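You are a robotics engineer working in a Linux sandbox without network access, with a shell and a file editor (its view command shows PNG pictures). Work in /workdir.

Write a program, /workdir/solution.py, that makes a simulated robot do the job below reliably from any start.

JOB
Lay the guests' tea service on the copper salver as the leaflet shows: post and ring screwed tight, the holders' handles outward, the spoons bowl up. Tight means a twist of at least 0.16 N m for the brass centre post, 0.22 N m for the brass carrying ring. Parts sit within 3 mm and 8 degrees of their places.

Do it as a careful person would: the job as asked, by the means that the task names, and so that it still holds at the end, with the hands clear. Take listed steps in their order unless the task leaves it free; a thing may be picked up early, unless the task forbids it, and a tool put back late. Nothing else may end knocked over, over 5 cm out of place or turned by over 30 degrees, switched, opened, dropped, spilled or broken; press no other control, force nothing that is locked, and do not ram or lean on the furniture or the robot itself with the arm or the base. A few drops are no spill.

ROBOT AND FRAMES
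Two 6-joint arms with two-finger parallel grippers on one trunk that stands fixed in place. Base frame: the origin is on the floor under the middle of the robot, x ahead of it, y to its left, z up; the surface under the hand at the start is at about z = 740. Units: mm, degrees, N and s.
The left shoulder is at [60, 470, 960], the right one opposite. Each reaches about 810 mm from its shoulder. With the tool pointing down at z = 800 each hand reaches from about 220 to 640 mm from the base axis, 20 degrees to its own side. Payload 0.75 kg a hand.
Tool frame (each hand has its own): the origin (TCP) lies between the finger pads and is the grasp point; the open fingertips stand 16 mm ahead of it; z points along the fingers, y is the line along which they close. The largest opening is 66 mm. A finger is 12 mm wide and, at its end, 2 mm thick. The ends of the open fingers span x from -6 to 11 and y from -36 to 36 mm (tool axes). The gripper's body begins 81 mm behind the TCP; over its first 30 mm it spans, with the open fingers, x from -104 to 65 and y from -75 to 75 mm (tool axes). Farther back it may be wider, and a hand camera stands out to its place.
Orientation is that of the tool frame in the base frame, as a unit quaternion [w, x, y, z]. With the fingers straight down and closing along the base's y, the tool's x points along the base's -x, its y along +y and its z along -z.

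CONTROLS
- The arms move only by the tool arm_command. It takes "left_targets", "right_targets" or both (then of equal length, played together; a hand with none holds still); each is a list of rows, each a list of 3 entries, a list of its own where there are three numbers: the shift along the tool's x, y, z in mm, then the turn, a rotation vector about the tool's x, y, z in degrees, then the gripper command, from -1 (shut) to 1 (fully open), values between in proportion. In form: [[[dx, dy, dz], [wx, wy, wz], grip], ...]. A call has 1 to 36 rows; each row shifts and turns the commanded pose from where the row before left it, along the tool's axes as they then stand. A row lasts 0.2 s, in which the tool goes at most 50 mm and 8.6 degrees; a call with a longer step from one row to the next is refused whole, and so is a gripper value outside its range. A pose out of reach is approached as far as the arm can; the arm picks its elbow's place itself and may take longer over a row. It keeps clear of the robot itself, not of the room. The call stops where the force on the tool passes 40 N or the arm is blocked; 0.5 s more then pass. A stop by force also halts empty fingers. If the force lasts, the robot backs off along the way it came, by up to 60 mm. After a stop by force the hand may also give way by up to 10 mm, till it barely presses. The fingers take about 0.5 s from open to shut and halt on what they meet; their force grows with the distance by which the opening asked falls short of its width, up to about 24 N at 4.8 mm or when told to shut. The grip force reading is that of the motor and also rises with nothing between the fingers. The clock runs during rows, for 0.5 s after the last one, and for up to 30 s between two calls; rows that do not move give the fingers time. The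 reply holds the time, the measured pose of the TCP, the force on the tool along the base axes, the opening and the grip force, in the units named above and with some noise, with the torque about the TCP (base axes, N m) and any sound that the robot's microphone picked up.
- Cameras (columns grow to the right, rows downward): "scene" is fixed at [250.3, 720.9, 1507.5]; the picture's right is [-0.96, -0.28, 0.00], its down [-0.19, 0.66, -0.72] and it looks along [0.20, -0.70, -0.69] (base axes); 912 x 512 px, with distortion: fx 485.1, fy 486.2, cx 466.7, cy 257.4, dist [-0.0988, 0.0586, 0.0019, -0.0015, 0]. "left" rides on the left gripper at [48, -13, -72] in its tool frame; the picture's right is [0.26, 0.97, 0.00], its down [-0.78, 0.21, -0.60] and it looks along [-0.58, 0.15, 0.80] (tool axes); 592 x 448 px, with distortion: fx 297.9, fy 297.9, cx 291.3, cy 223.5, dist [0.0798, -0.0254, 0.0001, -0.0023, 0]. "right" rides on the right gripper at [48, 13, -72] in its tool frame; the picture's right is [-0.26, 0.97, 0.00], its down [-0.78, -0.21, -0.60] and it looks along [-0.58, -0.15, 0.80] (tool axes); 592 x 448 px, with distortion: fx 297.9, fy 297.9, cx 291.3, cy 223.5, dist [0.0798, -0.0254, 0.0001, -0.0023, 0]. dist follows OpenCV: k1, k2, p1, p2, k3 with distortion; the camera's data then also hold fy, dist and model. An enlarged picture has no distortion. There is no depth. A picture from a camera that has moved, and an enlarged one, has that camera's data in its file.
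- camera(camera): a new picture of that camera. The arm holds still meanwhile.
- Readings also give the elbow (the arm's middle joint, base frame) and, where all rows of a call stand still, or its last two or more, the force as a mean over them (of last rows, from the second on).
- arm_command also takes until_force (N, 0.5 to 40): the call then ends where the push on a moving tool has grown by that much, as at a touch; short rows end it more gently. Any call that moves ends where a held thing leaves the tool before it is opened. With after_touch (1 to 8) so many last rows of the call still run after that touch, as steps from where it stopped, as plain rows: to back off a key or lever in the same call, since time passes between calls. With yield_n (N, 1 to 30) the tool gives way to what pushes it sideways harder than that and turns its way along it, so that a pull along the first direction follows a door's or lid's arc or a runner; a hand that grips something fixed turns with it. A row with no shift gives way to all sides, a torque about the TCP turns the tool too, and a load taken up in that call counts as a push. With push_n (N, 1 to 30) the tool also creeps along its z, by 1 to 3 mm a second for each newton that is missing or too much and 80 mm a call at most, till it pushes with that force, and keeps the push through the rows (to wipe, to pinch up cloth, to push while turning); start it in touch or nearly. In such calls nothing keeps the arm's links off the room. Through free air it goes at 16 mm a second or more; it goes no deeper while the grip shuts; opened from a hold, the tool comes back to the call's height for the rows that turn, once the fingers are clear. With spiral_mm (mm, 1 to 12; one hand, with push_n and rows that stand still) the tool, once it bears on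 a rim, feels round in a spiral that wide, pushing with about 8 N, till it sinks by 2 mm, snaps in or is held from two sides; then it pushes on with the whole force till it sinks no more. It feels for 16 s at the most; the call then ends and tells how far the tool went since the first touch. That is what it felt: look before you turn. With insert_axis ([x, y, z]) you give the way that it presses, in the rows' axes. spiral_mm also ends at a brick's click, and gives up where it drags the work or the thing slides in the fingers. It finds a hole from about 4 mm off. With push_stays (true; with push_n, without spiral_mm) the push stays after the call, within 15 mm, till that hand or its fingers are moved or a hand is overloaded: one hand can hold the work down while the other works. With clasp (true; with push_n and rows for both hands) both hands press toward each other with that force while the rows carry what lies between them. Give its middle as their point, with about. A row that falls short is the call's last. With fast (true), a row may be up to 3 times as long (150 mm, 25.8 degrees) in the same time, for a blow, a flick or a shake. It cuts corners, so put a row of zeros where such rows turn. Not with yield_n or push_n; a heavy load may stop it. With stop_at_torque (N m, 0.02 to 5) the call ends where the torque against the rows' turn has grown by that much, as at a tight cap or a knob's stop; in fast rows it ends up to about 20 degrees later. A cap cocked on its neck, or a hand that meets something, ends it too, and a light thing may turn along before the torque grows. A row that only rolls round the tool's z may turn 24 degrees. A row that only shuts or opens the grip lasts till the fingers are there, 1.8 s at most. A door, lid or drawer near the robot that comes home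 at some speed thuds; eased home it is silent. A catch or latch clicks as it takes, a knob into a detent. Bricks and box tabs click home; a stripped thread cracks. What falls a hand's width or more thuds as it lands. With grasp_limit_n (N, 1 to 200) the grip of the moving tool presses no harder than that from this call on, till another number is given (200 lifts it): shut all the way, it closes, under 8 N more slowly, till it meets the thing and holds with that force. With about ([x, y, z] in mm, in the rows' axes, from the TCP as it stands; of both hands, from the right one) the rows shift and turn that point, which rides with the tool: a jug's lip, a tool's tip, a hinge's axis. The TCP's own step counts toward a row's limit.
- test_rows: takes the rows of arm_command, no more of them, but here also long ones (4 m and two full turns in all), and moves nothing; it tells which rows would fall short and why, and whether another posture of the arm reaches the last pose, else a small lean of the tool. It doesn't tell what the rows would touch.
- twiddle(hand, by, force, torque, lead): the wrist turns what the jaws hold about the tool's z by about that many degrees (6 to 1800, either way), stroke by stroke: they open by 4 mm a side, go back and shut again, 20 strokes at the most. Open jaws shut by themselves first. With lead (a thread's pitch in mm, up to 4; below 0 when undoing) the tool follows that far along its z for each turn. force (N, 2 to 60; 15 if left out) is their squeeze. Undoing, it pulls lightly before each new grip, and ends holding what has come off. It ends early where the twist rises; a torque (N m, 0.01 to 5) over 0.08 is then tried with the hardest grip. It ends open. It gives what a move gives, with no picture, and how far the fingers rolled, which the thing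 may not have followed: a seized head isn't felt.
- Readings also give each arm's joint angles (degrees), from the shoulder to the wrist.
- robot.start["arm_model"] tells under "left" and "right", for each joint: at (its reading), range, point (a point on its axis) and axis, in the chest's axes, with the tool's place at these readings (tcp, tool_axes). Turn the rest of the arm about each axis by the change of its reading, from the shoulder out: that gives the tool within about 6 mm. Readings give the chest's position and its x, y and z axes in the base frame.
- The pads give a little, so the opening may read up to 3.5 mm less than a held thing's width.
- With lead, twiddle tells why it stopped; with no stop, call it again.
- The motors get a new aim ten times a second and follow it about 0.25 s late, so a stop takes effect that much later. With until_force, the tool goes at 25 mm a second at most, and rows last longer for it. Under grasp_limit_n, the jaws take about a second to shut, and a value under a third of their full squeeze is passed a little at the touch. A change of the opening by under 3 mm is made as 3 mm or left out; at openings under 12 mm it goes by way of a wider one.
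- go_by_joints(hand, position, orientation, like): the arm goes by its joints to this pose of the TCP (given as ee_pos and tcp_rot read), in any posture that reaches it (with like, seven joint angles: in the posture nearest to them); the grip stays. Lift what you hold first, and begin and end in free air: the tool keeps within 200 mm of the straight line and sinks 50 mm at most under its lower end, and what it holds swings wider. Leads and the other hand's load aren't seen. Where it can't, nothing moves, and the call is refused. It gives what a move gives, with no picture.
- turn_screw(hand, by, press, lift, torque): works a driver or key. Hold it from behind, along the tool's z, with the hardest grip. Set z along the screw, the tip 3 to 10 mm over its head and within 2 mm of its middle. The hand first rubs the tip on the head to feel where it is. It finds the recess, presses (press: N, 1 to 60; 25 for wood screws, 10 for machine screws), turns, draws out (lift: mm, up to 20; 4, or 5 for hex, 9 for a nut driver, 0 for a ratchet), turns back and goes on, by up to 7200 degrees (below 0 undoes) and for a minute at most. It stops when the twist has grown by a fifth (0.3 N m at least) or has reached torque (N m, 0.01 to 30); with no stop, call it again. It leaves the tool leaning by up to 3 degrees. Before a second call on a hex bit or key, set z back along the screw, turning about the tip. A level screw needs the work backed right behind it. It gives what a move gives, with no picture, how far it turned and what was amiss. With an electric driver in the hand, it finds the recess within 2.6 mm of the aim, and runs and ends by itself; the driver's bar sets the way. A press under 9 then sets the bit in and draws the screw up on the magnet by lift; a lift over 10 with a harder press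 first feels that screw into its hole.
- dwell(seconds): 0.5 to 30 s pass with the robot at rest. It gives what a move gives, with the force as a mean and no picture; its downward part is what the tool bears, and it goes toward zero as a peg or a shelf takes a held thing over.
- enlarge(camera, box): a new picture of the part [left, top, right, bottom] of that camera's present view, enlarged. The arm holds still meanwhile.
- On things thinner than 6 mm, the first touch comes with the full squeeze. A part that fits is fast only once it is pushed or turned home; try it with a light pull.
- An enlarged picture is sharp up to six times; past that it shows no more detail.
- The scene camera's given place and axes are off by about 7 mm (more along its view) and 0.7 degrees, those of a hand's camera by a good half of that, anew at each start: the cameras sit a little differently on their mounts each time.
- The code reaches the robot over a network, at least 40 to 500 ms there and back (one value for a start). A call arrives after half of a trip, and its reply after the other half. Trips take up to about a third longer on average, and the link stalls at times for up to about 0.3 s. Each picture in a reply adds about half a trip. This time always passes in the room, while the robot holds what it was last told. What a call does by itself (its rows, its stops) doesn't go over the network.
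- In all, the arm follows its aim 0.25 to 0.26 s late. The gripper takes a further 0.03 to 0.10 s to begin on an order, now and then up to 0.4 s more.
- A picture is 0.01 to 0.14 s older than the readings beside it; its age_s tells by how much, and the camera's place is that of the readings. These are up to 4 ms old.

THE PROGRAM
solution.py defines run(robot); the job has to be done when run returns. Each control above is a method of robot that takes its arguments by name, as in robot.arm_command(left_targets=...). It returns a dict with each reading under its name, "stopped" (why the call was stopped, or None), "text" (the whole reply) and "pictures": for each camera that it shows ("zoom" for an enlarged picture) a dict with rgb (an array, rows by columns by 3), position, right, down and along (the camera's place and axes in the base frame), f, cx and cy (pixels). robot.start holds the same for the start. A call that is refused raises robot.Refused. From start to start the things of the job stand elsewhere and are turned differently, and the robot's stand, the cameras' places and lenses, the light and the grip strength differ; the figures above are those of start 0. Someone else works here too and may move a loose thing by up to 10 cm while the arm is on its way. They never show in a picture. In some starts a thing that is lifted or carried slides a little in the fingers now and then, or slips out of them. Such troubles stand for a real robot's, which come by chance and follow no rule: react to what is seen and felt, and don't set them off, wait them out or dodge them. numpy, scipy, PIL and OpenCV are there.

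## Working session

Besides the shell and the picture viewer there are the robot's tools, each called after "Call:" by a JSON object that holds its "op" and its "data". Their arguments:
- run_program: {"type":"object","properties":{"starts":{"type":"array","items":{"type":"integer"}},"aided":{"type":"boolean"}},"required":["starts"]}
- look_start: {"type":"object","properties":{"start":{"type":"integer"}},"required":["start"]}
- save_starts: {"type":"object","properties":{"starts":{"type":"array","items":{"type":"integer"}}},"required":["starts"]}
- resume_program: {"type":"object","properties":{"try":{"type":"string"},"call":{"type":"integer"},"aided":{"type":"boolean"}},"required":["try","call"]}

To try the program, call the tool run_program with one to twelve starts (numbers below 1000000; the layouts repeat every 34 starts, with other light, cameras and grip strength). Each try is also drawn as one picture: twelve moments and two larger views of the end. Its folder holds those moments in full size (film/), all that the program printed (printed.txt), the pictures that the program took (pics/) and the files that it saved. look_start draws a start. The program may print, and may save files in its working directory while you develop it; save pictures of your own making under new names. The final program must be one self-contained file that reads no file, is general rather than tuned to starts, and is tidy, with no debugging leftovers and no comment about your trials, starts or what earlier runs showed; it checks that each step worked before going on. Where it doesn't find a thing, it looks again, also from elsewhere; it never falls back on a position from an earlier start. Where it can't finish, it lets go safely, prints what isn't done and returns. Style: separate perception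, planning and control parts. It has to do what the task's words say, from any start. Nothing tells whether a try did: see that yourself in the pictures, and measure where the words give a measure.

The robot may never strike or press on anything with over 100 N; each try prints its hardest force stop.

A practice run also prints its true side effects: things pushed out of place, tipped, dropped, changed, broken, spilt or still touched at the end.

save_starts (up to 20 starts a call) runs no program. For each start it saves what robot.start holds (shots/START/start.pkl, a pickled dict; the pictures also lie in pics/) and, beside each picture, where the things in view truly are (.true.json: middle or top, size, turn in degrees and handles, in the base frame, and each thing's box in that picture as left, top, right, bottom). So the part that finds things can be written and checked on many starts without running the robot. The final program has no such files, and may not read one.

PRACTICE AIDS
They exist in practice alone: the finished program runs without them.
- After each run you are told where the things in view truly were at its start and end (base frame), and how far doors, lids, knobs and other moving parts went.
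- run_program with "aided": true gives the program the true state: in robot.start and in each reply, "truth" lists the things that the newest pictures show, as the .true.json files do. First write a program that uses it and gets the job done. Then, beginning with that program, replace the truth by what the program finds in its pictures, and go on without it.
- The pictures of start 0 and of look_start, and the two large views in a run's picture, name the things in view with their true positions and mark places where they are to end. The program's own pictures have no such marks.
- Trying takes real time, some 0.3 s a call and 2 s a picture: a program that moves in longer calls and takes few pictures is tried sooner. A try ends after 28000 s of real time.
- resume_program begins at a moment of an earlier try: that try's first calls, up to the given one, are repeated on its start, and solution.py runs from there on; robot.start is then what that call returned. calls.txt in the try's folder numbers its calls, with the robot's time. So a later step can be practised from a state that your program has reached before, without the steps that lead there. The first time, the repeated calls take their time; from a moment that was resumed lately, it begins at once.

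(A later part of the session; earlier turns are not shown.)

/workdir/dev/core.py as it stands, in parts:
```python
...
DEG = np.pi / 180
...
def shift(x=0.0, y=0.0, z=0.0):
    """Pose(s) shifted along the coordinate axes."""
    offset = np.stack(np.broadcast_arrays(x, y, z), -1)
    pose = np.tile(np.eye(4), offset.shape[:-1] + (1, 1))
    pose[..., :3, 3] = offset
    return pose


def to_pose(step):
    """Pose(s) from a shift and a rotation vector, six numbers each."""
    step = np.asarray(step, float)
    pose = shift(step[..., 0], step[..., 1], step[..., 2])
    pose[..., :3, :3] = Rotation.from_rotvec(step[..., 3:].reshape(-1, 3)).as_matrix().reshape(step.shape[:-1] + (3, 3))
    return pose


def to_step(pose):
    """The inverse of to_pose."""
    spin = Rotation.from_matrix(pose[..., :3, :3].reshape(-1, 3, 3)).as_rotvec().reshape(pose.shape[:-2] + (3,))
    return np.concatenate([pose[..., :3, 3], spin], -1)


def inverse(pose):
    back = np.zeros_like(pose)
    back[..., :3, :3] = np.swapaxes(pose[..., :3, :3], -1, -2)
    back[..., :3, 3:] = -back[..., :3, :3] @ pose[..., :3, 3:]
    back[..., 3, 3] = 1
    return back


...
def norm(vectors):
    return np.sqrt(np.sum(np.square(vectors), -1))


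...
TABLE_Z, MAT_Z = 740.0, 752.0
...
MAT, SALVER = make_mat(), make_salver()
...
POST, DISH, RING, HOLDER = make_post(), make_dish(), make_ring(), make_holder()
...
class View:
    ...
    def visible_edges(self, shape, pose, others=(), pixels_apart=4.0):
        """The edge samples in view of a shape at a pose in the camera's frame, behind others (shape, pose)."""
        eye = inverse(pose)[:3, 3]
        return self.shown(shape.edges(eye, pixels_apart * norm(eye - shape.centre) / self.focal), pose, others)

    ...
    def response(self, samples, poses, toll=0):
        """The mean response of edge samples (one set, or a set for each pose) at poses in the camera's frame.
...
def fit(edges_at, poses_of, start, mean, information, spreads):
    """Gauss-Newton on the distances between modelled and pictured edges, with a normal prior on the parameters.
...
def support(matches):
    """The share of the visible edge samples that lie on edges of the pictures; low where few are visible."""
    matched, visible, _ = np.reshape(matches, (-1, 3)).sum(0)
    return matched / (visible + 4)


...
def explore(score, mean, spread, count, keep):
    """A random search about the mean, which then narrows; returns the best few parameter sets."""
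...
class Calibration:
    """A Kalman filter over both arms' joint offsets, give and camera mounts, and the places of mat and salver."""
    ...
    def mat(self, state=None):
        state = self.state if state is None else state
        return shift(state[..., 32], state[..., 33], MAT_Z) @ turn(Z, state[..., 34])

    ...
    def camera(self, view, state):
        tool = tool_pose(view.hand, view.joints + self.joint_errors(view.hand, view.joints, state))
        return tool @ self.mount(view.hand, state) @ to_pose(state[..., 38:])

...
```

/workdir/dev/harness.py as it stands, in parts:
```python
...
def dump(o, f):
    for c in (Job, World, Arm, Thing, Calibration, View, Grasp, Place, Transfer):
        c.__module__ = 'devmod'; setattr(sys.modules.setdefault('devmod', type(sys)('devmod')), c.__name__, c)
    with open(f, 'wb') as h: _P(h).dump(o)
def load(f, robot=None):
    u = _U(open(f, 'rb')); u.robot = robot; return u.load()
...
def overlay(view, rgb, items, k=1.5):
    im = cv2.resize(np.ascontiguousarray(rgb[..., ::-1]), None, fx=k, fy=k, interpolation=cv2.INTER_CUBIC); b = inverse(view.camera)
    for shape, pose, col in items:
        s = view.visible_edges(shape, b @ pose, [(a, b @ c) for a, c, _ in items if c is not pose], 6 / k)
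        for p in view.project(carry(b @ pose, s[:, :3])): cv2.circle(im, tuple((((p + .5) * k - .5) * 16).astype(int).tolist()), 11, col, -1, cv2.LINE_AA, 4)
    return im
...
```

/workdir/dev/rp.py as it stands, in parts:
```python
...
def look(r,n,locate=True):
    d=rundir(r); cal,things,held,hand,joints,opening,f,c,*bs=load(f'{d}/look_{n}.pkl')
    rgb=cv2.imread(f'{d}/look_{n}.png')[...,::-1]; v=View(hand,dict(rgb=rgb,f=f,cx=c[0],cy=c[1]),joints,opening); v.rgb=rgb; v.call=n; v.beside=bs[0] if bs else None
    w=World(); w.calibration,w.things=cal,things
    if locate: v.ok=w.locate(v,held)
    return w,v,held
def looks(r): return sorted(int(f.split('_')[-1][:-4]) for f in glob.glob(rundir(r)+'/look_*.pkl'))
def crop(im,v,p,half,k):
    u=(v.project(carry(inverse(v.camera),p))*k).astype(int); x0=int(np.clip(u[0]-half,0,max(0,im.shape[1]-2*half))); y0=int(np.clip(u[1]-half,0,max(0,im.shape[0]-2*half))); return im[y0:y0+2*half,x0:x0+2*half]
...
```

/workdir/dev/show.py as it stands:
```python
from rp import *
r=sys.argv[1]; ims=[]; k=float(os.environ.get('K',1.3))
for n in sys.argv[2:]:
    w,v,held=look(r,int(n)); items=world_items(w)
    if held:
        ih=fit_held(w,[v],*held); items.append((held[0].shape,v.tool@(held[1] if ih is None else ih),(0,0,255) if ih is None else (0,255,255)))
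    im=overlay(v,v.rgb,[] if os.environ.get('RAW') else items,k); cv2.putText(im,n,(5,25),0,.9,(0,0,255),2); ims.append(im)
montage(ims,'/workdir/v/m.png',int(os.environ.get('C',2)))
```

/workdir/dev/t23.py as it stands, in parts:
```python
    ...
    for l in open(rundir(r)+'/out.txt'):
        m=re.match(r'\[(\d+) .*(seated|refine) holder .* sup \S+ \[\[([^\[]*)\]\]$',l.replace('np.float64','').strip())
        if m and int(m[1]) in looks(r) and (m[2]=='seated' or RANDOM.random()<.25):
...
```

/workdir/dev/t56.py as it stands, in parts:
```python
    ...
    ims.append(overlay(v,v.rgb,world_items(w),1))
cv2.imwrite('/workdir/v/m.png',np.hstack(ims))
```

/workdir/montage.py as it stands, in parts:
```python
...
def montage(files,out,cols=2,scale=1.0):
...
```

```bash
cd /workdir/dev && cat > t60.py <<'E'
from rp import *
r='034_start47'
ims=[]
for n in (26,29,32,72,76,17,51,62):
    w,v,held=look(r,n)
    pose=shift(455,-33,752)
    im=overlay(v,v.rgb,[(POST.shape,pose,(0,255,0))],2.5)
    c=crop(im,v,np.array([455,-33,800.]),200,2.5).copy(); cv2.putText(c,str(n),(5,25),0,.9,(0,0,255),2); ims.append(c)
montage(ims,'/workdir/v/m.png',4)
E
python3 t60.py
```

```text
(no output)
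```

View /workdir/v/m.png

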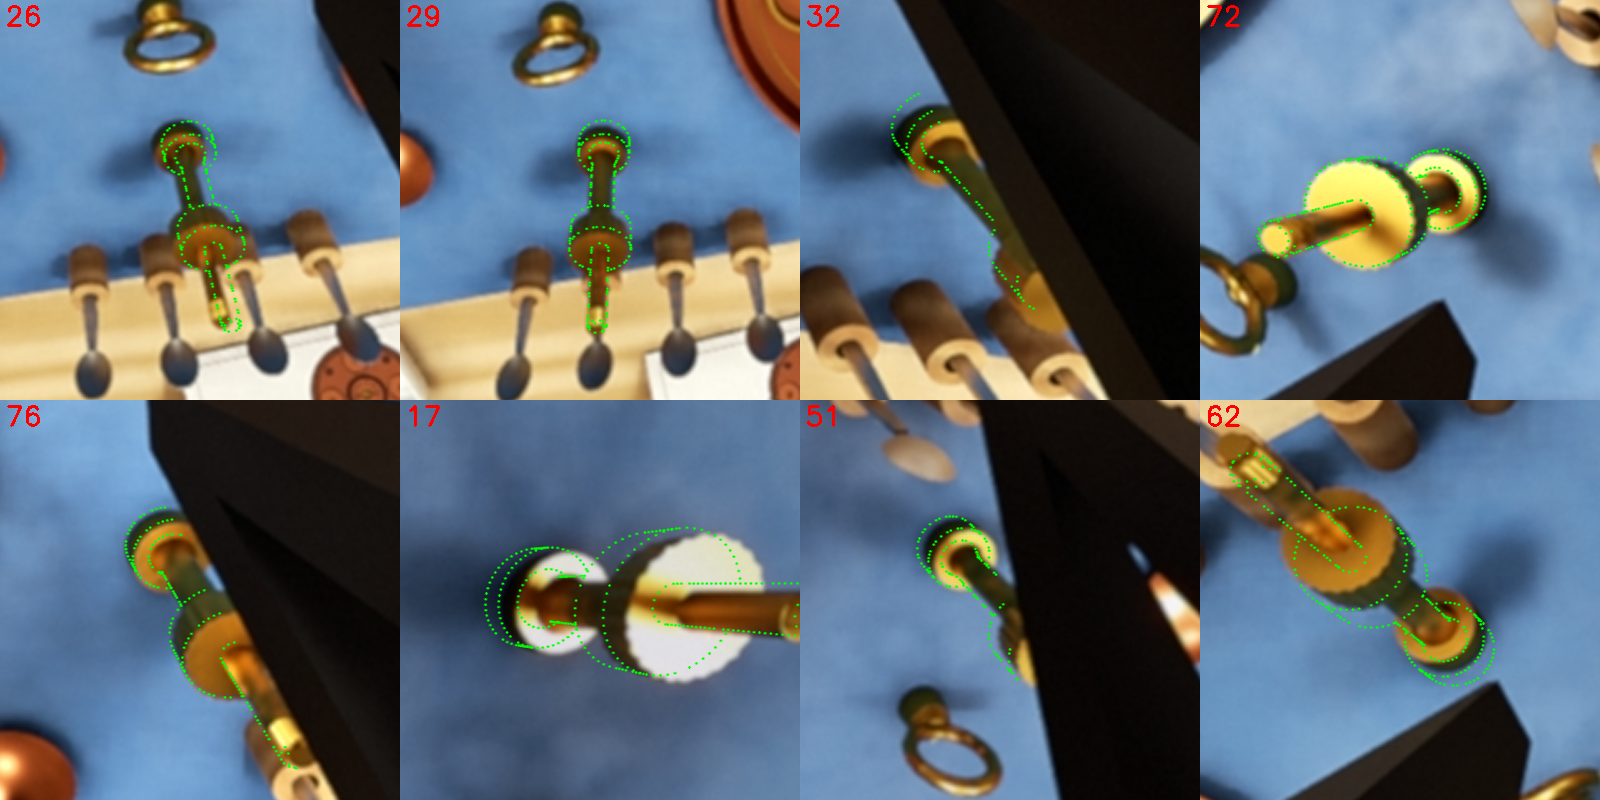

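```bash
cd /workdir/dev && python3 show.py 034_start47 17 32 62 64 70 34; sed -n 1,300p ../src/c_perception.py
```

```text
# ======================================================================================================================
# Perception
# ======================================================================================================================

RANDOM = np.random.default_rng(0)
DIRECTIONS = 8          # edge directions that the response maps tell apart
TEMPLATE_SIZE = 64
TOLL = 15               # the response that clutter gives by chance, which mustn't add up over many views


class View:
    """One undistorted picture of a hand's camera. `mount` and `camera` are filled in by the calibration.

    `beside` tells of the other hand, where that is in the picture: its name, its tool's pose and its opening.
    """

    def __init__(self, hand, picture, joints, opening):
        self.hand, self.joints, self.opening = hand, joints, opening
        self.focal, self.centre = float(picture["f"]), np.array([picture["cx"], picture["cy"]], np.float32)
        self.size = np.array(picture["rgb"].shape[1::-1])
        image = cv2.GaussianBlur(picture["rgb"].astype(np.float32), (0, 0), 0.6)
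        red, green, blue = cv2.split(image)
        total = red + green + blue + 40
        self.features = cv2.merge([np.sqrt(total / 3 - 5) * 0.094, (blue - red) / total * 1.5, (green - red) / total * 2.5])
        self.mount = self.camera = self.maps = self.salver_due = self.beside = None

    @property
    def tool(self):
        return self.camera @ inverse(self.mount)

    def project(self, points):
        return self.focal * points[..., :2] / np.maximum(points[..., 2:], 1) + self.centre

    def sees(self, points):
        """Whether points of the camera's frame are in the picture and not behind a finger or the other hand."""
        pixels = self.project(points)
        seen = (points[:, 2] > 20) & np.all((pixels > 5) & (pixels < self.size - 6), 1)
        seen[seen] = ~fingers_hide(carry(self.mount, points[seen]), self.mount[:3, 3], self.opening, 0.9)
        if self.beside:
            hand, tool, opening = self.beside
            back = inverse(tool) @ self.camera
            behind, eye = carry(back, points[seen]), back[:3, 3]
            seen[seen] = ~(fingers_hide(behind, eye, opening, 2) | GRIPPER_BODY[hand].hides(behind, eye, 4))
        return seen

    def visible_edges(self, shape, pose, others=(), pixels_apart=4.0):
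        """The edge samples in view of a shape at a pose in the camera's frame, behind others (shape, pose)."""
        eye = inverse(pose)[:3, 3]
        return self.shown(shape.edges(eye, pixels_apart * norm(eye - shape.centre) / self.focal), pose, others)

    def shown(self, samples, pose, others):
        samples = samples[self.sees(carry(pose, samples[:, :3]))]
        for other, other_pose in others:
            back = inverse(other_pose)
            samples = samples[~other.hides(carry(back @ pose, samples[:, :3]), back[:3, 3])]
        return samples

    def nearest_edges(self, pixels, along, spread):
        """For each pixel, how far across its direction the most likely edge lies, and how clear that edge is."""
        across = np.column_stack([along[:, 1], -along[:, 0]])
        reach = np.ceil(2.5 * spread) + 2
        offsets = np.arange(-reach, reach + 0.1, 0.5)
        taps = (pixels[:, None, None] + offsets[:, None, None] * across[:, None, None]
                + np.array([-1.5, 0, 1.5])[:, None] * along[:, None, None]).reshape(len(pixels), -1, 2)
        profile = cv2.remap(self.features, taps.astype(np.float32), None, cv2.INTER_LINEAR,
                            borderMode=cv2.BORDER_REPLICATE).reshape(len(pixels), -1, 3, 3).mean(2)
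        slope, offsets = norm(profile[:, 2:] - profile[:, :-2]), offsets[2:-2]
        before, here, after = slope[:, :-2], slope[:, 1:-1], slope[:, 2:]
        merit = ((here >= after) & (here > before)) * here / (here + 0.06) * np.exp(-0.5 * (offsets / spread) ** 2)
        best = np.arange(len(pixels)), merit.argmax(1)
        before, here, after = before[best], here[best], after[best]
        distance = offsets[best[1]] + 0.25 * (before - after) / np.minimum(before - 2 * here + after, -1e-9)
        found = merit[best] > 0
        return np.where(found, distance, 0), found * here ** 2 / (here ** 2 + 0.04 ** 2)

    def misfit(self, samples, pose, spread):
        """Each sample's distance to its edge in the picture, the edge's clarity and the distance's rate of change."""
        points, tangents = carry(pose, samples[:, :3]), samples[:, 3:6] @ pose[:3, :3].T
        slant = points[:, :2] / points[:, 2:]
        along = unit(tangents[:, :2] - slant * tangents[:, 2:])
        distance, clarity = self.nearest_edges(self.project(points), along, spread)
        rate = np.column_stack([along[:, 1], -along[:, 0], along[:, 0] * slant[:, 1] - along[:, 1] * slant[:, 0]])
        rate = (rate * self.focal / points[:, 2:]) @ pose[:3, :3]
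        return distance, clarity, np.hstack([rate, np.cross(samples[:, :3], rate)])

    def response_maps(self):
        """For each direction, by how many per cent an edge near each pixel beats chance; zero on the fingers."""
        if self.maps is None:
            gx, gy = (cv2.Sobel(self.features, cv2.CV_32F, dx, 1 - dx) / 8 for dx in (1, 0))
            xx, yy, xy = (cv2.GaussianBlur(product.sum(2), (0, 0), 0.9) for product in (gx * gx, gy * gy, gx * gy))
            power, angle = np.hypot(xx - yy, 2 * xy), np.arctan2(2 * xy, xx - yy)
            strength = power / (power + 0.015 ** 2) * power / (xx + yy + 1e-9)
            maps = np.array([cv2.GaussianBlur(cv2.dilate(strength * np.maximum(-np.cos(angle - double), 0) ** 2,
                                                         np.ones((3, 3))), (0, 0), 1.3) for double in circle(DIRECTIONS)])
            maps -= 0.15 + 0.6 * cv2.blur(maps.mean(0), (15, 15))
            columns, rows = np.meshgrid(*(np.linspace(0, size - 1, size // 6) for size in self.size))
            rays = np.column_stack([(np.column_stack([columns.ravel(), rows.ravel()]) - self.centre) / self.focal,
                                    np.ones(rows.size)])
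            clear = self.sees(300 * rays).reshape(rows.shape) if self.mount is not None else np.ones(rows.shape)
            self.maps = (100 * maps * (cv2.resize(clear.astype(np.float32), tuple(self.size.tolist())) > 0.9)).astype(np.int8)
            self.maps[:, [0, -1]] = self.maps[:, :, [0, -1]] = 0
        return self.maps

    def discount(self, shape, pose):
        """Takes the edges of a known shape at a pose out of the response maps."""
        pose, known = inverse(self.camera) @ pose, np.zeros(self.size[::-1], np.uint8)
        if self.sees(carry(pose, shape.rims[::9, :3])).any():
            columns, rows = self.project(carry(pose, self.visible_edges(shape, pose, (), 1.5)[:, :3])).round().astype(int).T
            known[rows, columns] = 1
            known = cv2.dilate(known, np.ones((5, 5), np.uint8)) > 0
            self.response_maps()[:, known] = np.minimum(self.response_maps()[:, known], TOLL)

    def response(self, samples, poses, toll=0):
        """The mean response of edge samples (one set, or a set for each pose) at poses in the camera's frame.

        Each sample that is in view pays a `toll`.
        """
        samples, poses = samples.astype(np.float32, copy=False), poses.astype(np.float32)
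        points = poses[:, :3, :3] @ np.swapaxes(samples[..., :3], -1, -2) + poses[:, :3, 3:]
        tangents = poses[:, :3, :3] @ np.swapaxes(samples[..., 3:6], -1, -2)
        depth = np.maximum(points[:, 2], 1)
        x, y = points[:, 0] / depth, points[:, 1] / depth
        angle = np.arctan2(tangents[:, 1] - y * tangents[:, 2], tangents[:, 0] - x * tangents[:, 2])
        width, height = self.size.tolist()
        index = ((angle * (DIRECTIONS / np.pi) + (DIRECTIONS + 0.5)).astype(np.int32) % DIRECTIONS * height
                 + np.clip(y * self.focal + (self.centre[1] + 0.5), 0, height - 1).astype(np.int32)) * width
        index += np.clip(x * self.focal + (self.centre[0] + 0.5), 0, width - 1).astype(np.int32)
        responses = self.response_maps().ravel()[index]
        return np.sum((responses - np.int8(toll) * (responses != 0)) * samples[..., 6], 1) / (100 * samples[..., 6].sum(-1))


def fit(edges_at, poses_of, start, mean, information, spreads):
    """Gauss-Newton on the distances between modelled and pictured edges, with a normal prior on the parameters.

    poses_of(parameters) lists poses in a camera's frame; edges_at(poses) lists the view and the edge samples of each.
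    Returns the parameters, their information matrix, and the matches: for each pose, the weights of the matched and of
    the visible samples, and the sum of their responses.
    """
    state, nudges = start.copy(), np.vstack([np.zeros(len(start)), 1e-5 * np.eye(len(start))])
    for spread in spreads:
        terms = edges_at(poses_of(state))
        for _ in range(2):
            total, pull, matches = information.copy(), information @ (mean - state), []
            for (view, samples), poses in zip(terms, poses_of(state + nudges)):
                if len(samples) < 4:
                    matches.append((0.0, 0.0, 0.0))
                    continue
                distance, clarity, rate = view.misfit(samples, poses[0], spread)
                weight = samples[:, 6] * clarity / (1 + (distance / (0.8 * spread)) ** 2) ** 2
                weight *= min(1, 130 / (weight.sum() + 1e-9)) / spread ** 2
                rate = rate @ to_step(inverse(poses[0]) @ poses[1:]).T / 1e-5
                total += rate.T @ (rate * weight[:, None])
                pull += rate.T @ (weight * distance)
                response = view.response(samples, poses[:1])[0] if spread == 1 else 0
                matches.append((samples[:, 6] @ (clarity * (np.abs(distance) < 1)), *samples[:, 6].sum() * np.array([1, response])))
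            state = state + np.linalg.solve(total, pull)
    return state, total, np.array(matches)


NO_MATCHES = np.zeros((1, 3))


def support(matches):
    """The share of the visible edge samples that lie on edges of the pictures; low where few are visible."""
    matched, visible, _ = np.reshape(matches, (-1, 3)).sum(0)
    return matched / (visible + 4)


def presence(matches):
    """How surely a fitted thing is there: about 1 if it is, even in a blurred picture, and under 0.5 by chance."""
    matched, visible, responded = np.reshape(matches, (-1, 3)).sum(0)
    return (matched + responded) / (visible + 12)


def explore(score, mean, spread, count, keep):
    """A random search about the mean, which then narrows; returns the best few parameter sets."""
    trials = mean + np.vstack([np.zeros(len(mean)), RANDOM.normal(size=(count, len(mean))) @ spread.T])
    best = trials[np.argsort(-np.concatenate([score(part) for part in np.array_split(trials, count // 5000 + 1)]))[:16]]
    for scale in (0.3, 0.15, 0.07, 0.03):
        trials = best[:, None] + scale * RANDOM.normal(size=(len(best), 40, len(mean))) @ spread.T
        trials[:, 0] = best
        scores = score(trials.reshape(-1, len(mean))).reshape(len(best), -1)
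        best = trials[np.arange(len(best)), scores.argmax(1)]
    return best[np.argsort(-scores.max(1))[:keep]]


def carry_samples(pose, samples, weight):
    return np.column_stack([carry(pose, samples[:, :3]), samples[:, 3:6] @ pose[:3, :3].T, weight * samples[:, 6]])


def thinned(samples, count):
    return samples[np.linspace(0, len(samples) - 1, count).astype(int)]


class Calibration:
    """A Kalman filter over both arms' joint offsets, give and camera mounts, and the places of mat and salver."""

    ARM = {"left": 0, "right": 16}
    ARM_SPREAD = np.r_[np.array([1.5, 1, 1.5, 3, 1.5, 3.5]) * DEG, np.array([0.15, 0.3, 0.7, 0.7]) * DEG,
                       4, 4, 4, np.full(3, 0.5 * DEG)]
    VIEW_SPREAD = np.r_[0.7, 0.7, 0.7, np.full(3, 0.13 * DEG)]      # what is left unexplained in a single view
    RIDER_WEIGHT = 0.4          # of the edges of a thing on the salver, whose place there is less sure

    def __init__(self):
        self.state = np.r_[np.zeros(32), 460, 120, 0, 0, 0, 0]
        self.covariance = np.diag(np.r_[self.ARM_SPREAD, self.ARM_SPREAD, 70, 80, 3 * DEG, 0.5, 0.5, 0.3 * DEG] ** 2)

    def joint_errors(self, hand, joints, state=None):
        """By how much the true joint angles exceed the readings."""
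        own = (self.state if state is None else state)[..., self.ARM[hand]:]
        errors = own[..., :6] + 0 * joints
        errors[..., 1:5] += own[..., 6:10] * weight_torques(hand, joints)[..., 1:5]
        return errors

    def mount(self, hand, state=None):
        return CAMERA_MOUNT[hand] @ to_pose((self.state if state is None else state)[..., self.ARM[hand]:][..., 10:16])

    def mat(self, state=None):
        state = self.state if state is None else state
        return shift(state[..., 32], state[..., 33], MAT_Z) @ turn(Z, state[..., 34])

    def salver(self, state=None):
        state = self.state if state is None else state
        return self.mat(state) @ shift(state[..., 35], state[..., 36]) @ turn(Z, state[..., 37])

    def camera(self, view, state):
        tool = tool_pose(view.hand, view.joints + self.joint_errors(view.hand, view.joints, state))
        return tool @ self.mount(view.hand, state) @ to_pose(state[..., 38:])

    def loosened(self, distance):
        """The covariance once the salver may have been pushed by about that distance."""
        return self.covariance + np.diag(np.r_[np.zeros(35), distance, distance, min(distance / 150, 9 * DEG)] ** 2)

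    def loosen_salver(self, distance):
        self.covariance = self.loosened(distance)

    def loosen_mat(self, distance):
        self.covariance[32:35, 32:35] += np.diag([distance, distance, distance / 400]) ** 2

    def push_salver(self, motion):
        self.state[35:37] += (motion @ self.mat()[:3, :3])[:2]
        self.loosen_salver(norm(motion) / 4)

    def fit_mount(self, view):
        """Finds where the camera sits on the hand, from the outline of the open, empty fingers."""
        outline = thinned(fingers_shape(view.opening).rims[:, [0, 1, 2, 3, 4, 5, 13]], 130)

        def poses_of(state):
            return [inverse(self.mount(view.hand, state))]

        start, = explore(lambda states: view.response(outline, poses_of(states)[0]), self.state,
                         1.2 * np.linalg.cholesky(self.covariance), 4000, 1)
        state, information, matches = fit(lambda poses: [(view, outline)], poses_of, start, self.state,
                                          np.linalg.inv(self.covariance), (3, 2, 1, 1))
        view.maps = None
        if support(matches) > 0.6:
            self.state, self.covariance = state, np.linalg.inv(information)
        return support(matches) > 0.6

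    def locate(self, view, things, held=None):
        """Finds the view's camera from the mat, the salver and what sits on it, and learns from it.

        Returns whether they were seen. If the salver is a poor fit, it is also looked for farther off.
        """
        view.mount, view.camera = self.mount(view.hand), self.camera(view, np.r_[self.state, np.zeros(6)])

        def poses_of(state):
            back = inverse(self.camera(view, state))
            return [back @ self.salver(state), back @ self.mat(state)]

        def edges_at(poses):
            bodies = [(SALVER, poses[0])] + [(thing.kind.shape, poses[0] @ inverse(self.salver()) @ thing.pose)
                                             for thing in things if thing.place is not None]
            riding = len(bodies)
            bodies += [(thing.kind.shape, poses[1] @ inverse(self.mat()) @ thing.pose) for thing in things if thing.place is None]
            bodies += [(held[0].shape, inverse(view.mount) @ held[1])] if held else []
            samples = [carry_samples(inverse(poses[0]) @ pose, view.visible_edges(shape, pose, bodies[:i] + bodies[i + 1:], 7),
                                     self.RIDER_WEIGHT if i else 1) for i, (shape, pose) in enumerate(bodies[:riding])]
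            return [(view, np.vstack(samples)), (view, view.visible_edges(MAT, poses[1], bodies, 7))]

        state, information, matches = self.fit_view(view, poses_of, edges_at, 0)
        view.salver_due = matches[0, 1]
        for pushed, gain in ((8, 0.04), (25, 0.08), (55, 0.08)):
            if view.salver_due > 60 and support(matches[0]) < 0.5:
                other = self.fit_view(view, poses_of, edges_at, pushed)
                if (support(other[2][0]) > support(matches[0]) + gain and presence(other[2][0]) > 0.7 + gain
                        and other[2][0, 0] > 12 * pushed ** 0.5):
                    state, information, matches = other
        if presence(matches) < 0.6 or matches[:, 0].sum() < 10 or matches[0, 1] > 60 and presence(matches[0]) < 0.66:
            return False
        self.state, self.covariance = state[:38], np.linalg.inv(information)[:38, :38]
        view.mount, view.camera = self.mount(view.hand), self.camera(view, state)
        return True

    def fit_view(self, view, poses_of, edges_at, pushed):
        """Fits the state to a view, with a search first where the doubt calls for one. Returns what `fit` does."""
        mean = np.r_[self.state, np.zeros(6)]
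        covariance = np.diag(np.r_[np.zeros(38), self.VIEW_SPREAD ** 2])
```

View /workdir/v/m.png

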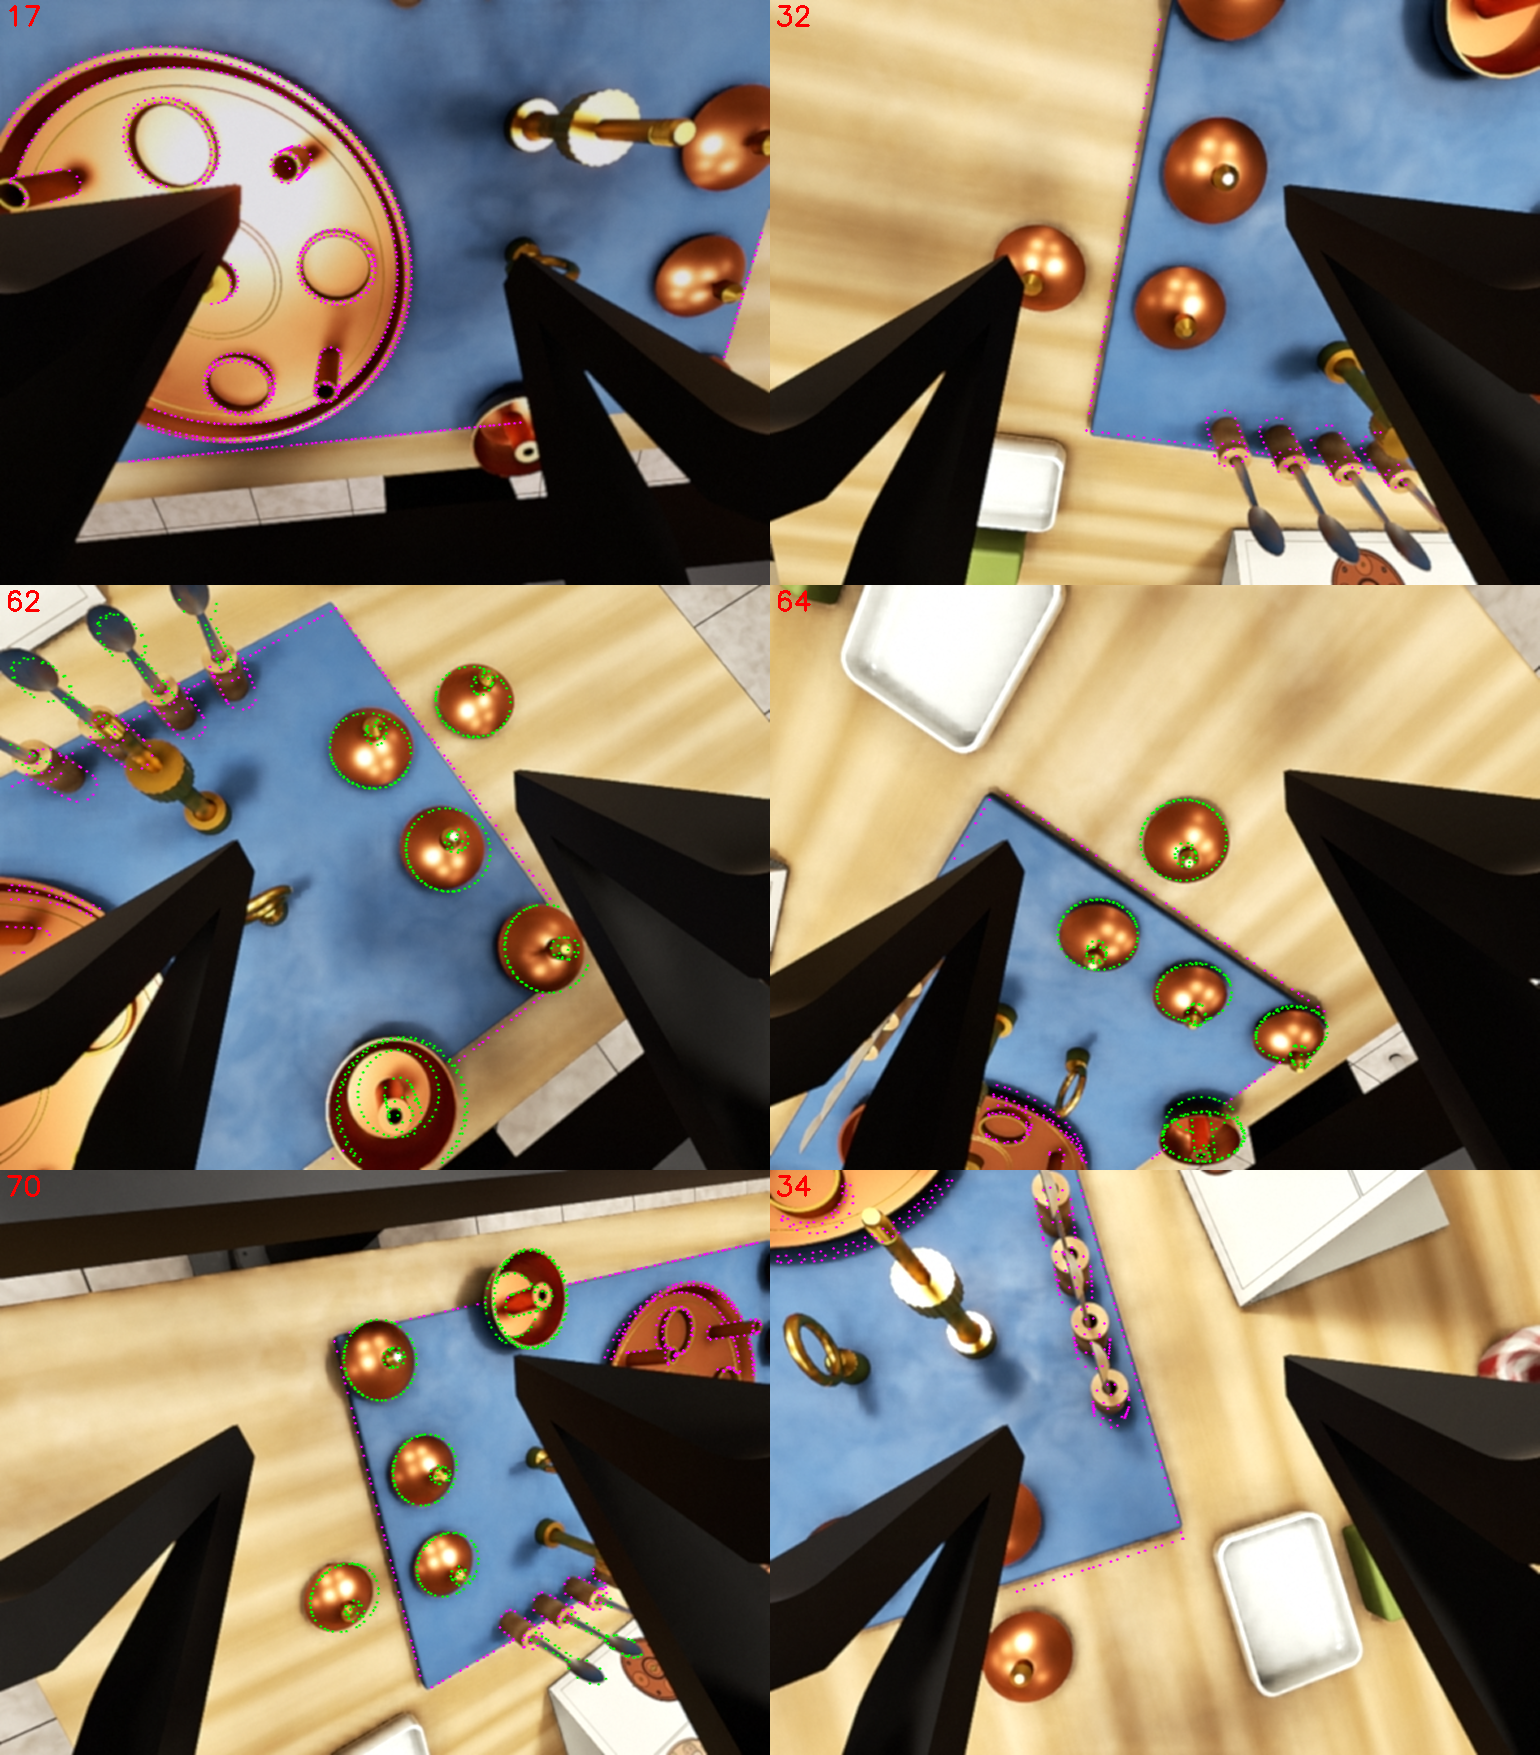

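```bash
cd /workdir/dev && cat > t61.py <<'E'
from rp import *
from scipy.optimize import least_squares
r=sys.argv[1]; S=shift(float(sys.argv[2]),float(sys.argv[3]),MAT_Z); hi=int(sys.argv[4]) if len(sys.argv)>4 else 100
wl,_,_=look(r,[n for n in looks(r) if n<=hi][-1],False)
things=[(t.kind.shape,S@inverse(wl.calibration.mat())@t.pose) for t in wl.things]
out=[]
for n in looks(r):
    if n>hi: break
    w,v,held=look(r,n)
    cam0=S@inverse(w.calibration.mat())@v.camera
    f0=v.focal
    def poses_of(s):
        b=inverse(cam0@to_pose(s)); return [b@S,b@S]
    def edges_at(p):
        oth=[(sh,p[0]@inverse(S)@q) for sh,q in things]
        return [(v,v.visible_edges(SALVER,p[0],oth,5)),(v,v.visible_edges(MAT,p[1],oth+[(SALVER,p[0])],5))]
    sp=np.r_[4,4,4,np.full(3,1.0*DEG)]; z=np.zeros(6)
    ol=[s for _,s in edges_at(poses_of(z))]
    starts=[z]+list(explore(lambda st: sum(v.response(o,p)*len(o) for o,p in zip(ol,poses_of(st)) if len(o)>3),z,np.diag(sp),6000,3))
    res=[]
    for k in (0.98,0.99,1,1.01,1.02):
        v.focal=f0*k
        b=max((fit(edges_at,poses_of,s,z,np.diag(sp**-2),(3,2,1.4,1,1)) for s in starts),key=lambda x:x[2][:,0].sum())
        res.append(b)
    v.focal=f0
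    b=res[2]
    print(n,v.hand,v.ok,'f',round(f0,1),'free',(b[0]/[1,1,1,DEG,DEG,DEG]).round(2),'vis',b[2][:,1].round(),'sup',(b[2][:,0]/(b[2][:,1]+1)).round(2),'by f',[round(support(x[2]),2) for x in res])
    out.append((n,v.hand,v.joints,cam0@to_pose(b[0]),b[1],b[2]))
pickle.dump(out,open(f'free_{r}.pkl','wb'))
E
python3 t61.py 034_start47 385 170 2>&1 | sed 's/np.float64//g'
```

```text
5 left True f 310.0 free [ 0.33  1.28 -0.38  0.16 -0.06 -0.03] vis [773. 166.] sup [0.61 0.9 ] by f [(0.65), (0.67), (0.66), (0.67), (0.68)]
7 left True f 310.0 free [-0.72  0.91 -0.1   0.12  0.08 -0.01] vis [602. 128.] sup [0.66 0.93] by f [(0.56), (0.68), (0.71), (0.71), (0.65)]
9 left True f 310.0 free [ 0.72  1.21 -0.02  0.21 -0.12 -0.17] vis [579.  90.] sup [0.61 0.93] by f [(0.59), (0.64), (0.65), (0.64), (0.63)]
11 left True f 310.0 free [-0.12 -2.91  0.31 -0.37 -0.04  0.02] vis [657. 148.] sup [0.51 0.84] by f [(0.53), (0.57), (0.57), (0.56), (0.59)]
13 left True f 310.0 free [-0.61  0.37 -0.67  0.1   0.11 -0.02] vis [184.  78.] sup [0.51 0.95] by f [(0.65), (0.67), (0.64), (0.7), (0.65)]
15 left True f 310.0 free [ 0.61 -0.37  0.24 -0.07 -0.11 -0.01] vis [ 0. 40.] sup [0.   0.94] by f [(0.88), (0.88), (0.88), (0.86), (0.86)]
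17 left True f 310.0 free [-4.   -2.12 -2.11 -0.26  0.25  0.  ] vis [776.  88.] sup [0.49 0.93] by f [(0.46), (0.5), (0.53), (0.53), (0.53)]
19 left True f 310.0 free [-0.35 -0.57 -1.24 -0.22  0.1   0.01] vis [168.  78.] sup [0.66 0.94] by f [(0.74), (0.74), (0.74), (0.69), (0.68)]
21 left True f 310.0 free [ 1.59 -0.08 -1.08 -0.05 -0.25 -0.08] vis [490. 120.] sup [0.58 0.94] by f [(0.63), (0.65), (0.65), (0.65), (0.68)]
23 left True f 310.0 free [ 1.35  0.58  0.53  0.11 -0.28 -0.03] vis [347. 133.] sup [0.7  0.82] by f [(0.69), (0.73), (0.73), (0.74), (0.74)]
26 right True f 310.0 free [ 0.32  0.56  0.04  0.08 -0.05  0.01] vis [225. 205.] sup [0.65 0.77] by f [(0.56), (0.7), (0.7), (0.71), (0.68)]
29 right True f 310.0 free [-0.9  -0.51  0.09 -0.08  0.11  0.  ] vis [584. 220.] sup [0.74 0.73] by f [(0.63), (0.74), (0.73), (0.73), (0.64)]
32 right True f 310.0 free [-3.29 -3.75  1.43 -0.13  0.   -0.16] vis [  0. 158.] sup [0.   0.78] by f [(0.76), (0.76), (0.76), (0.77), (0.76)]
34 right False f 310.0 free [ 0.42  6.17  2.02 -0.41 -0.    0.29] vis [ 70. 160.] sup [0.38 0.82] by f [(0.56), (0.66), (0.68), (0.7), (0.69)]
36 right True f 310.0 free [-0.94 -5.45 -2.34 -0.45  0.03 -0.06] vis [  0. 145.] sup [0.   0.68] by f [(0.63), (0.65), (0.66), (0.68), (0.63)]
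39 left True f 310.0 free [ 0.31 -0.07  0.39  0.01 -0.08 -0.05] vis [ 0. 90.] sup [0.   0.93] by f [(0.9), (0.9), (0.9), (0.9), (0.9)]
41 left True f 310.0 free [ 1.   -0.16 -0.22 -0.06 -0.13 -0.05] vis [422. 124.] sup [0.47 0.93] by f [(0.58), (0.56), (0.57), (0.58), (0.62)]
43 left True f 310.0 free [-0.26 -1.27 -0.27 -0.2   0.05  0.01] vis [895. 275.] sup [0.54 0.74] by f [(0.39), (0.59), (0.58), (0.57), (0.57)]
45 left True f 310.0 free [ 0.82  1.28 -0.91  0.23 -0.15 -0.09] vis [92. 60.] sup [0.64 0.94] by f [(0.66), (0.76), (0.75), (0.64), (0.64)]
47 left True f 310.0 free [-1.04 -1.81 -2.64 -0.07  0.15  0.01] vis [468. 148.] sup [0.57 0.81] by f [(0.53), (0.61), (0.63), (0.63), (0.54)]
51 left True f 310.0 free [-3.29  2.1  -0.99  0.38  0.52  0.14] vis [611. 154.] sup [0.53 0.83] by f [(0.55), (0.55), (0.58), (0.59), (0.57)]
53 left True f 310.0 free [ 0.06 -0.11 -0.54  0.05  0.   -0.12] vis [ 0. 37.] sup [0.   0.92] by f [(0.85), (0.85), (0.85), (0.86), (0.86)]
55 left True f 310.0 free [-1.12 -1.01 -0.92  0.21  0.34  0.22] vis [498. 127.] sup [0.54 0.76] by f [(0.51), (0.55), (0.58), (0.59), (0.59)]
59 left True f 310.0 free [-0.39  0.9  -3.39  0.27  0.1   0.08] vis [37. 91.] sup [0.54 0.91] by f [(0.78), (0.8), (0.79), (0.78), (0.78)]
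62 right False f 310.0 free [ 5.92  1.11  2.55 -0.24 -0.01 -0.7 ] vis [ 40. 230.] sup [0.5  0.79] by f [(0.54), (0.75), (0.74), (0.73), (0.73)]
64 right True f 310.0 free [ 3.72  1.12  3.06 -0.21 -0.11 -0.33] vis [89. 57.] sup [0.58 0.88] by f [(0.54), (0.63), (0.69), (0.69), (0.66)]
66 right True f 310.0 free [-0.86  0.23 -1.23  0.05  0.16 -0.07] vis [52. 63.] sup [0.35 0.94] by f [(0.65), (0.66), (0.66), (0.82), (0.82)]
68 right True f 310.0 free [ 2.14  5.14  0.09  0.33 -0.1   0.07] vis [402. 148.] sup [0.58 0.73] by f [(0.46), (0.53), (0.62), (0.62), (0.55)]
70 right True f 310.0 free [-3.51 -2.03  1.04 -0.27  0.53  0.03] vis [184. 167.] sup [0.62 0.83] by f [(0.64), (0.68), (0.71), (0.71), (0.62)]
72 right True f 310.0 free [ 0.38  1.22  0.4   0.2  -0.07  0.03] vis [117. 190.] sup [0.59 0.8 ] by f [(0.6), (0.63), (0.71), (0.72), (0.71)]
74 right True f 310.0 free [-1.31 -1.03  0.9  -0.18  0.19  0.18] vis [321. 223.] sup [0.58 0.65] by f [(0.52), (0.61), (0.61), (0.59), (0.58)]
76 right True f 310.0 free [ 0.8   1.29  0.12  0.18 -0.12  0.03] vis [285. 122.] sup [0.69 0.89] by f [(0.75), (0.75), (0.75), (0.73), (0.67)]
79 left True f 310.0 free [-1.76  1.7  -0.62  0.3   0.26 -0.04] vis [447. 118.] sup [0.5 0.9] by f [(0.53), (0.58), (0.58), (0.58), (0.59)]
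81 left True f 310.0 free [-0.04  1.29 -1.44  0.22 -0.02  0.01] vis [629. 249.] sup [0.49 0.78] by f [(0.58), (0.58), (0.57), (0.58), (0.59)]
83 left True f 310.0 free [ 3.12 -2.78 -4.74  0.02 -0.15 -0.14] vis [126. 143.] sup [0.47 0.74] by f [(0.59), (0.59), (0.61), (0.62), (0.58)]
85 left True f 310.0 free [ 5.29  0.57 -2.43  0.18 -0.44 -0.01] vis [243. 152.] sup [0.51 0.7 ] by f [(0.59), (0.61), (0.58), (0.59), (0.52)]
87 left True f 310.0 free [-0.92 -0.55 -1.03 -0.21  0.13 -0.05] vis [469. 146.] sup [0.51 0.95] by f [(0.59), (0.6), (0.61), (0.61), (0.59)]
89 left True f 310.0 free [-0.43  1.53 -1.67  0.24  0.01  0.02] vis [716. 154.] sup [0.5  0.95] by f [(0.58), (0.58), (0.58), (0.57), (0.55)]
93 left True f 310.0 free [-0.59 -1.   -2.59 -0.23  0.26  0.05] vis [48. 50.] sup [0.71 0.95] by f [(0.81), (0.82), (0.82), (0.81), (0.83)]
97 left True f 310.0 free [-1.51  0.63 -1.02  0.06  0.23  0.02] vis [738. 301.] sup [0.48 0.61] by f [(0.51), (0.51), (0.51), (0.52), (0.54)]
99 left True f 310.0 free [ 1.1  -0.93 -2.89 -0.    0.08  0.22] vis [307.  76.] sup [0.53 0.91] by f [(0.61), (0.61), (0.61), (0.58), (0.54)]
```

```bash
cd /workdir/dev && cat > t62.py <<'E'
from rp import *
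r=sys.argv[1]; out=pickle.load(open(f'free_{r}.pkl','rb'))
cal=Calibration(); wl,_,_=look(r,[n for n in looks(r) if n<=100][-1],False)
class V: pass
def res(state,white=True):
    R=[]
    for n,hand,q,cam,info,m in out:
        v=V(); v.hand=hand; v.joints=q
        c=inverse(cal.mat(state))@cal.camera(v,np.r_[state,np.zeros(6)])
        e=to_step(inverse(inverse(shift(float(sys.argv[2]),float(sys.argv[3]),MAT_Z))@cam)@c)
        C=np.linalg.inv(info)+np.diag(cal.VIEW_SPREAD**2)
        R.append(np.linalg.solve(np.linalg.cholesky(C),e) if white else e)
    return np.array(R)
from scipy.optimize import least_squares
sp=np.sqrt(np.diag(cal.covariance))
s=least_squares(lambda z: np.r_[res(cal.state+z*sp).ravel(),z],np.zeros(38),loss='soft_l1').x
st=cal.state+s*sp
print('z',s[:16],'\n ',s[16:32]); print('filter z',((wl.calibration.state-cal.state)/sp)[:16],'\n ',((wl.calibration.state-cal.state)/sp)[16:32]); print('filter sd',(np.sqrt(np.diag(wl.calibration.covariance))/sp)[16:32]); print(st[32:35],wl.calibration.state[32:35])
for o,e,w in zip(out,res(st,False),res(st)): print(o[0],o[1],(e/[1,1,1,DEG,DEG,DEG]).round(2),round(norm(w),1))
E
python3 t62.py 034_start47 385 170
```

```text
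z [ 0.54  0.12 -0.08 -1.13 -0.65  0.19 -0.1   0.13  0.05 -0.62 -0.07 -0.91  0.29 -0.93 -0.34 -0.2 ] 
  [-0.39 -0.06  0.2   0.21  0.05 -0.87  0.   -0.13  0.31 -0.14 -0.19 -0.51  0.1  -0.08  0.23  0.08]
filter z [ 0.38 -0.38  0.26 -1.1  -0.58  0.09  0.2  -0.24  0.17 -0.31  0.03 -0.95  0.69 -0.97 -0.77  0.3 ] 
  [-0.23 -0.18 -0.31  0.21  0.33 -0.71 -0.03  0.41  1.17  0.11 -0.17 -0.89  0.53 -0.21  0.66  0.23]
filter sd [0.03 0.26 0.45 0.02 0.08 0.03 0.16 0.62 0.3  0.51 0.04 0.03 0.04 0.14 0.19 0.12]
[387.26 165.89  -0.  ] [385.62 165.66  -0.01]
5 left [-1.86  1.62 -0.78  0.51  0.22 -0.01] 3.9
7 left [-0.94  0.94 -0.65  0.3   0.13  0.01] 2.5
9 left [ 1.05 -3.03 -1.72 -0.31 -0.13  0.07] 5.1
11 left [-1.16  1.29 -2.8   0.2   0.34  0.05] 4.0
13 left [ 1.38 -1.25  0.15 -0.17 -0.11  0.01] 2.0
15 left [-0.24 -0.63 -1.05 -0.16  0.09 -0.14] 0.7
17 left [ 2.58  1.07  0.24  0.24 -0.23 -0.02] 3.8
19 left [ 0.85 -1.22 -0.1   0.2  -0.1  -0.03] 2.4
21 left [-1.71 -0.36  0.32 -0.1   0.08 -0.07] 2.1
23 left [-0.87  0.34 -0.88  0.07  0.39 -0.17] 2.6
26 right [-2.48 -1.2   0.5  -0.17  0.15 -0.11] 3.1
29 right [ 1.11  0.28  0.24  0.09 -0.08 -0.09] 1.5
32 right [ 0.71 -0.13 -2.11 -0.14 -0.03  0.11] 2.6
34 right [-2.5   0.44 -1.2   0.09  0.44  0.09] 2.3
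36 right [-0.96  2.28  0.18  0.21  0.11  0.08] 1.7
39 left [ 1.08  0.41 -1.58  0.2   0.11 -0.01] 2.2
41 left [-2.06 -0.8  -0.27 -0.03  0.19  0.02] 2.7
43 left [-0.2   1.53  0.7   0.04 -0.24  0.09] 2.7
45 left [ 1.25 -0.8   0.56 -0.11  0.2   0.04] 2.5
47 left [ 0.95  0.48  0.86  0.05 -0.05  0.17] 1.9
51 left [ 2.38 -2.24 -0.4  -0.36 -0.2   0.  ] 4.6
53 left [ 0.89  0.68  0.35  0.06 -0.21  0.07] 0.8
55 left [ 1.58  1.    0.44 -0.01 -0.37 -0.24] 3.3
59 left [-0.87  0.18  3.3  -0.14 -0.04 -0.1 ] 4.0
62 right [-4.02  0.68 -0.74 -0.06  0.44  0.16] 3.6
64 right [ 1.18 -0.9  -2.27  0.16 -0.06  0.07] 3.3
66 right [ 0.95 -0.42  3.22 -0.22 -0.3   0.08] 3.6
68 right [-1.53  0.37  0.06 -0.07 -0.01  0.08] 2.1
70 right [ 2.7   0.41 -1.19  0.2  -0.28  0.18] 2.9
72 right [ 0.01  0.49 -0.06  0.18  0.04 -0.06] 1.0
74 right [ 1.88  1.06 -0.56  0.13 -0.15 -0.25] 2.8
76 right [-0.09 -0.11  0.19  0.05  0.19 -0.05] 1.4
79 left [ 0.12 -1.74 -0.41 -0.35 -0.09 -0.11] 3.2
81 left [-0.65 -2.05  0.18 -0.28  0.17  0.09] 2.7
83 left [-2.37  1.47  2.7  -0.12  0.21  0.25] 3.9
85 left [-3.93 -1.14  0.85 -0.19  0.37 -0.01] 4.4
87 left [ 0.73  0.73 -0.05  0.21 -0.11  0.08] 1.9
89 left [-0.75 -1.6   1.4  -0.19  0.1   0.05] 2.0
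93 left [-0.58  0.25  1.09  0.19 -0.22  0.01] 2.5
97 left [ 0.82 -0.4   0.66  0.06 -0.13  0.14] 1.9
99 left [-0.49  0.46  1.56 -0.05 -0.   -0.27] 2.6
```

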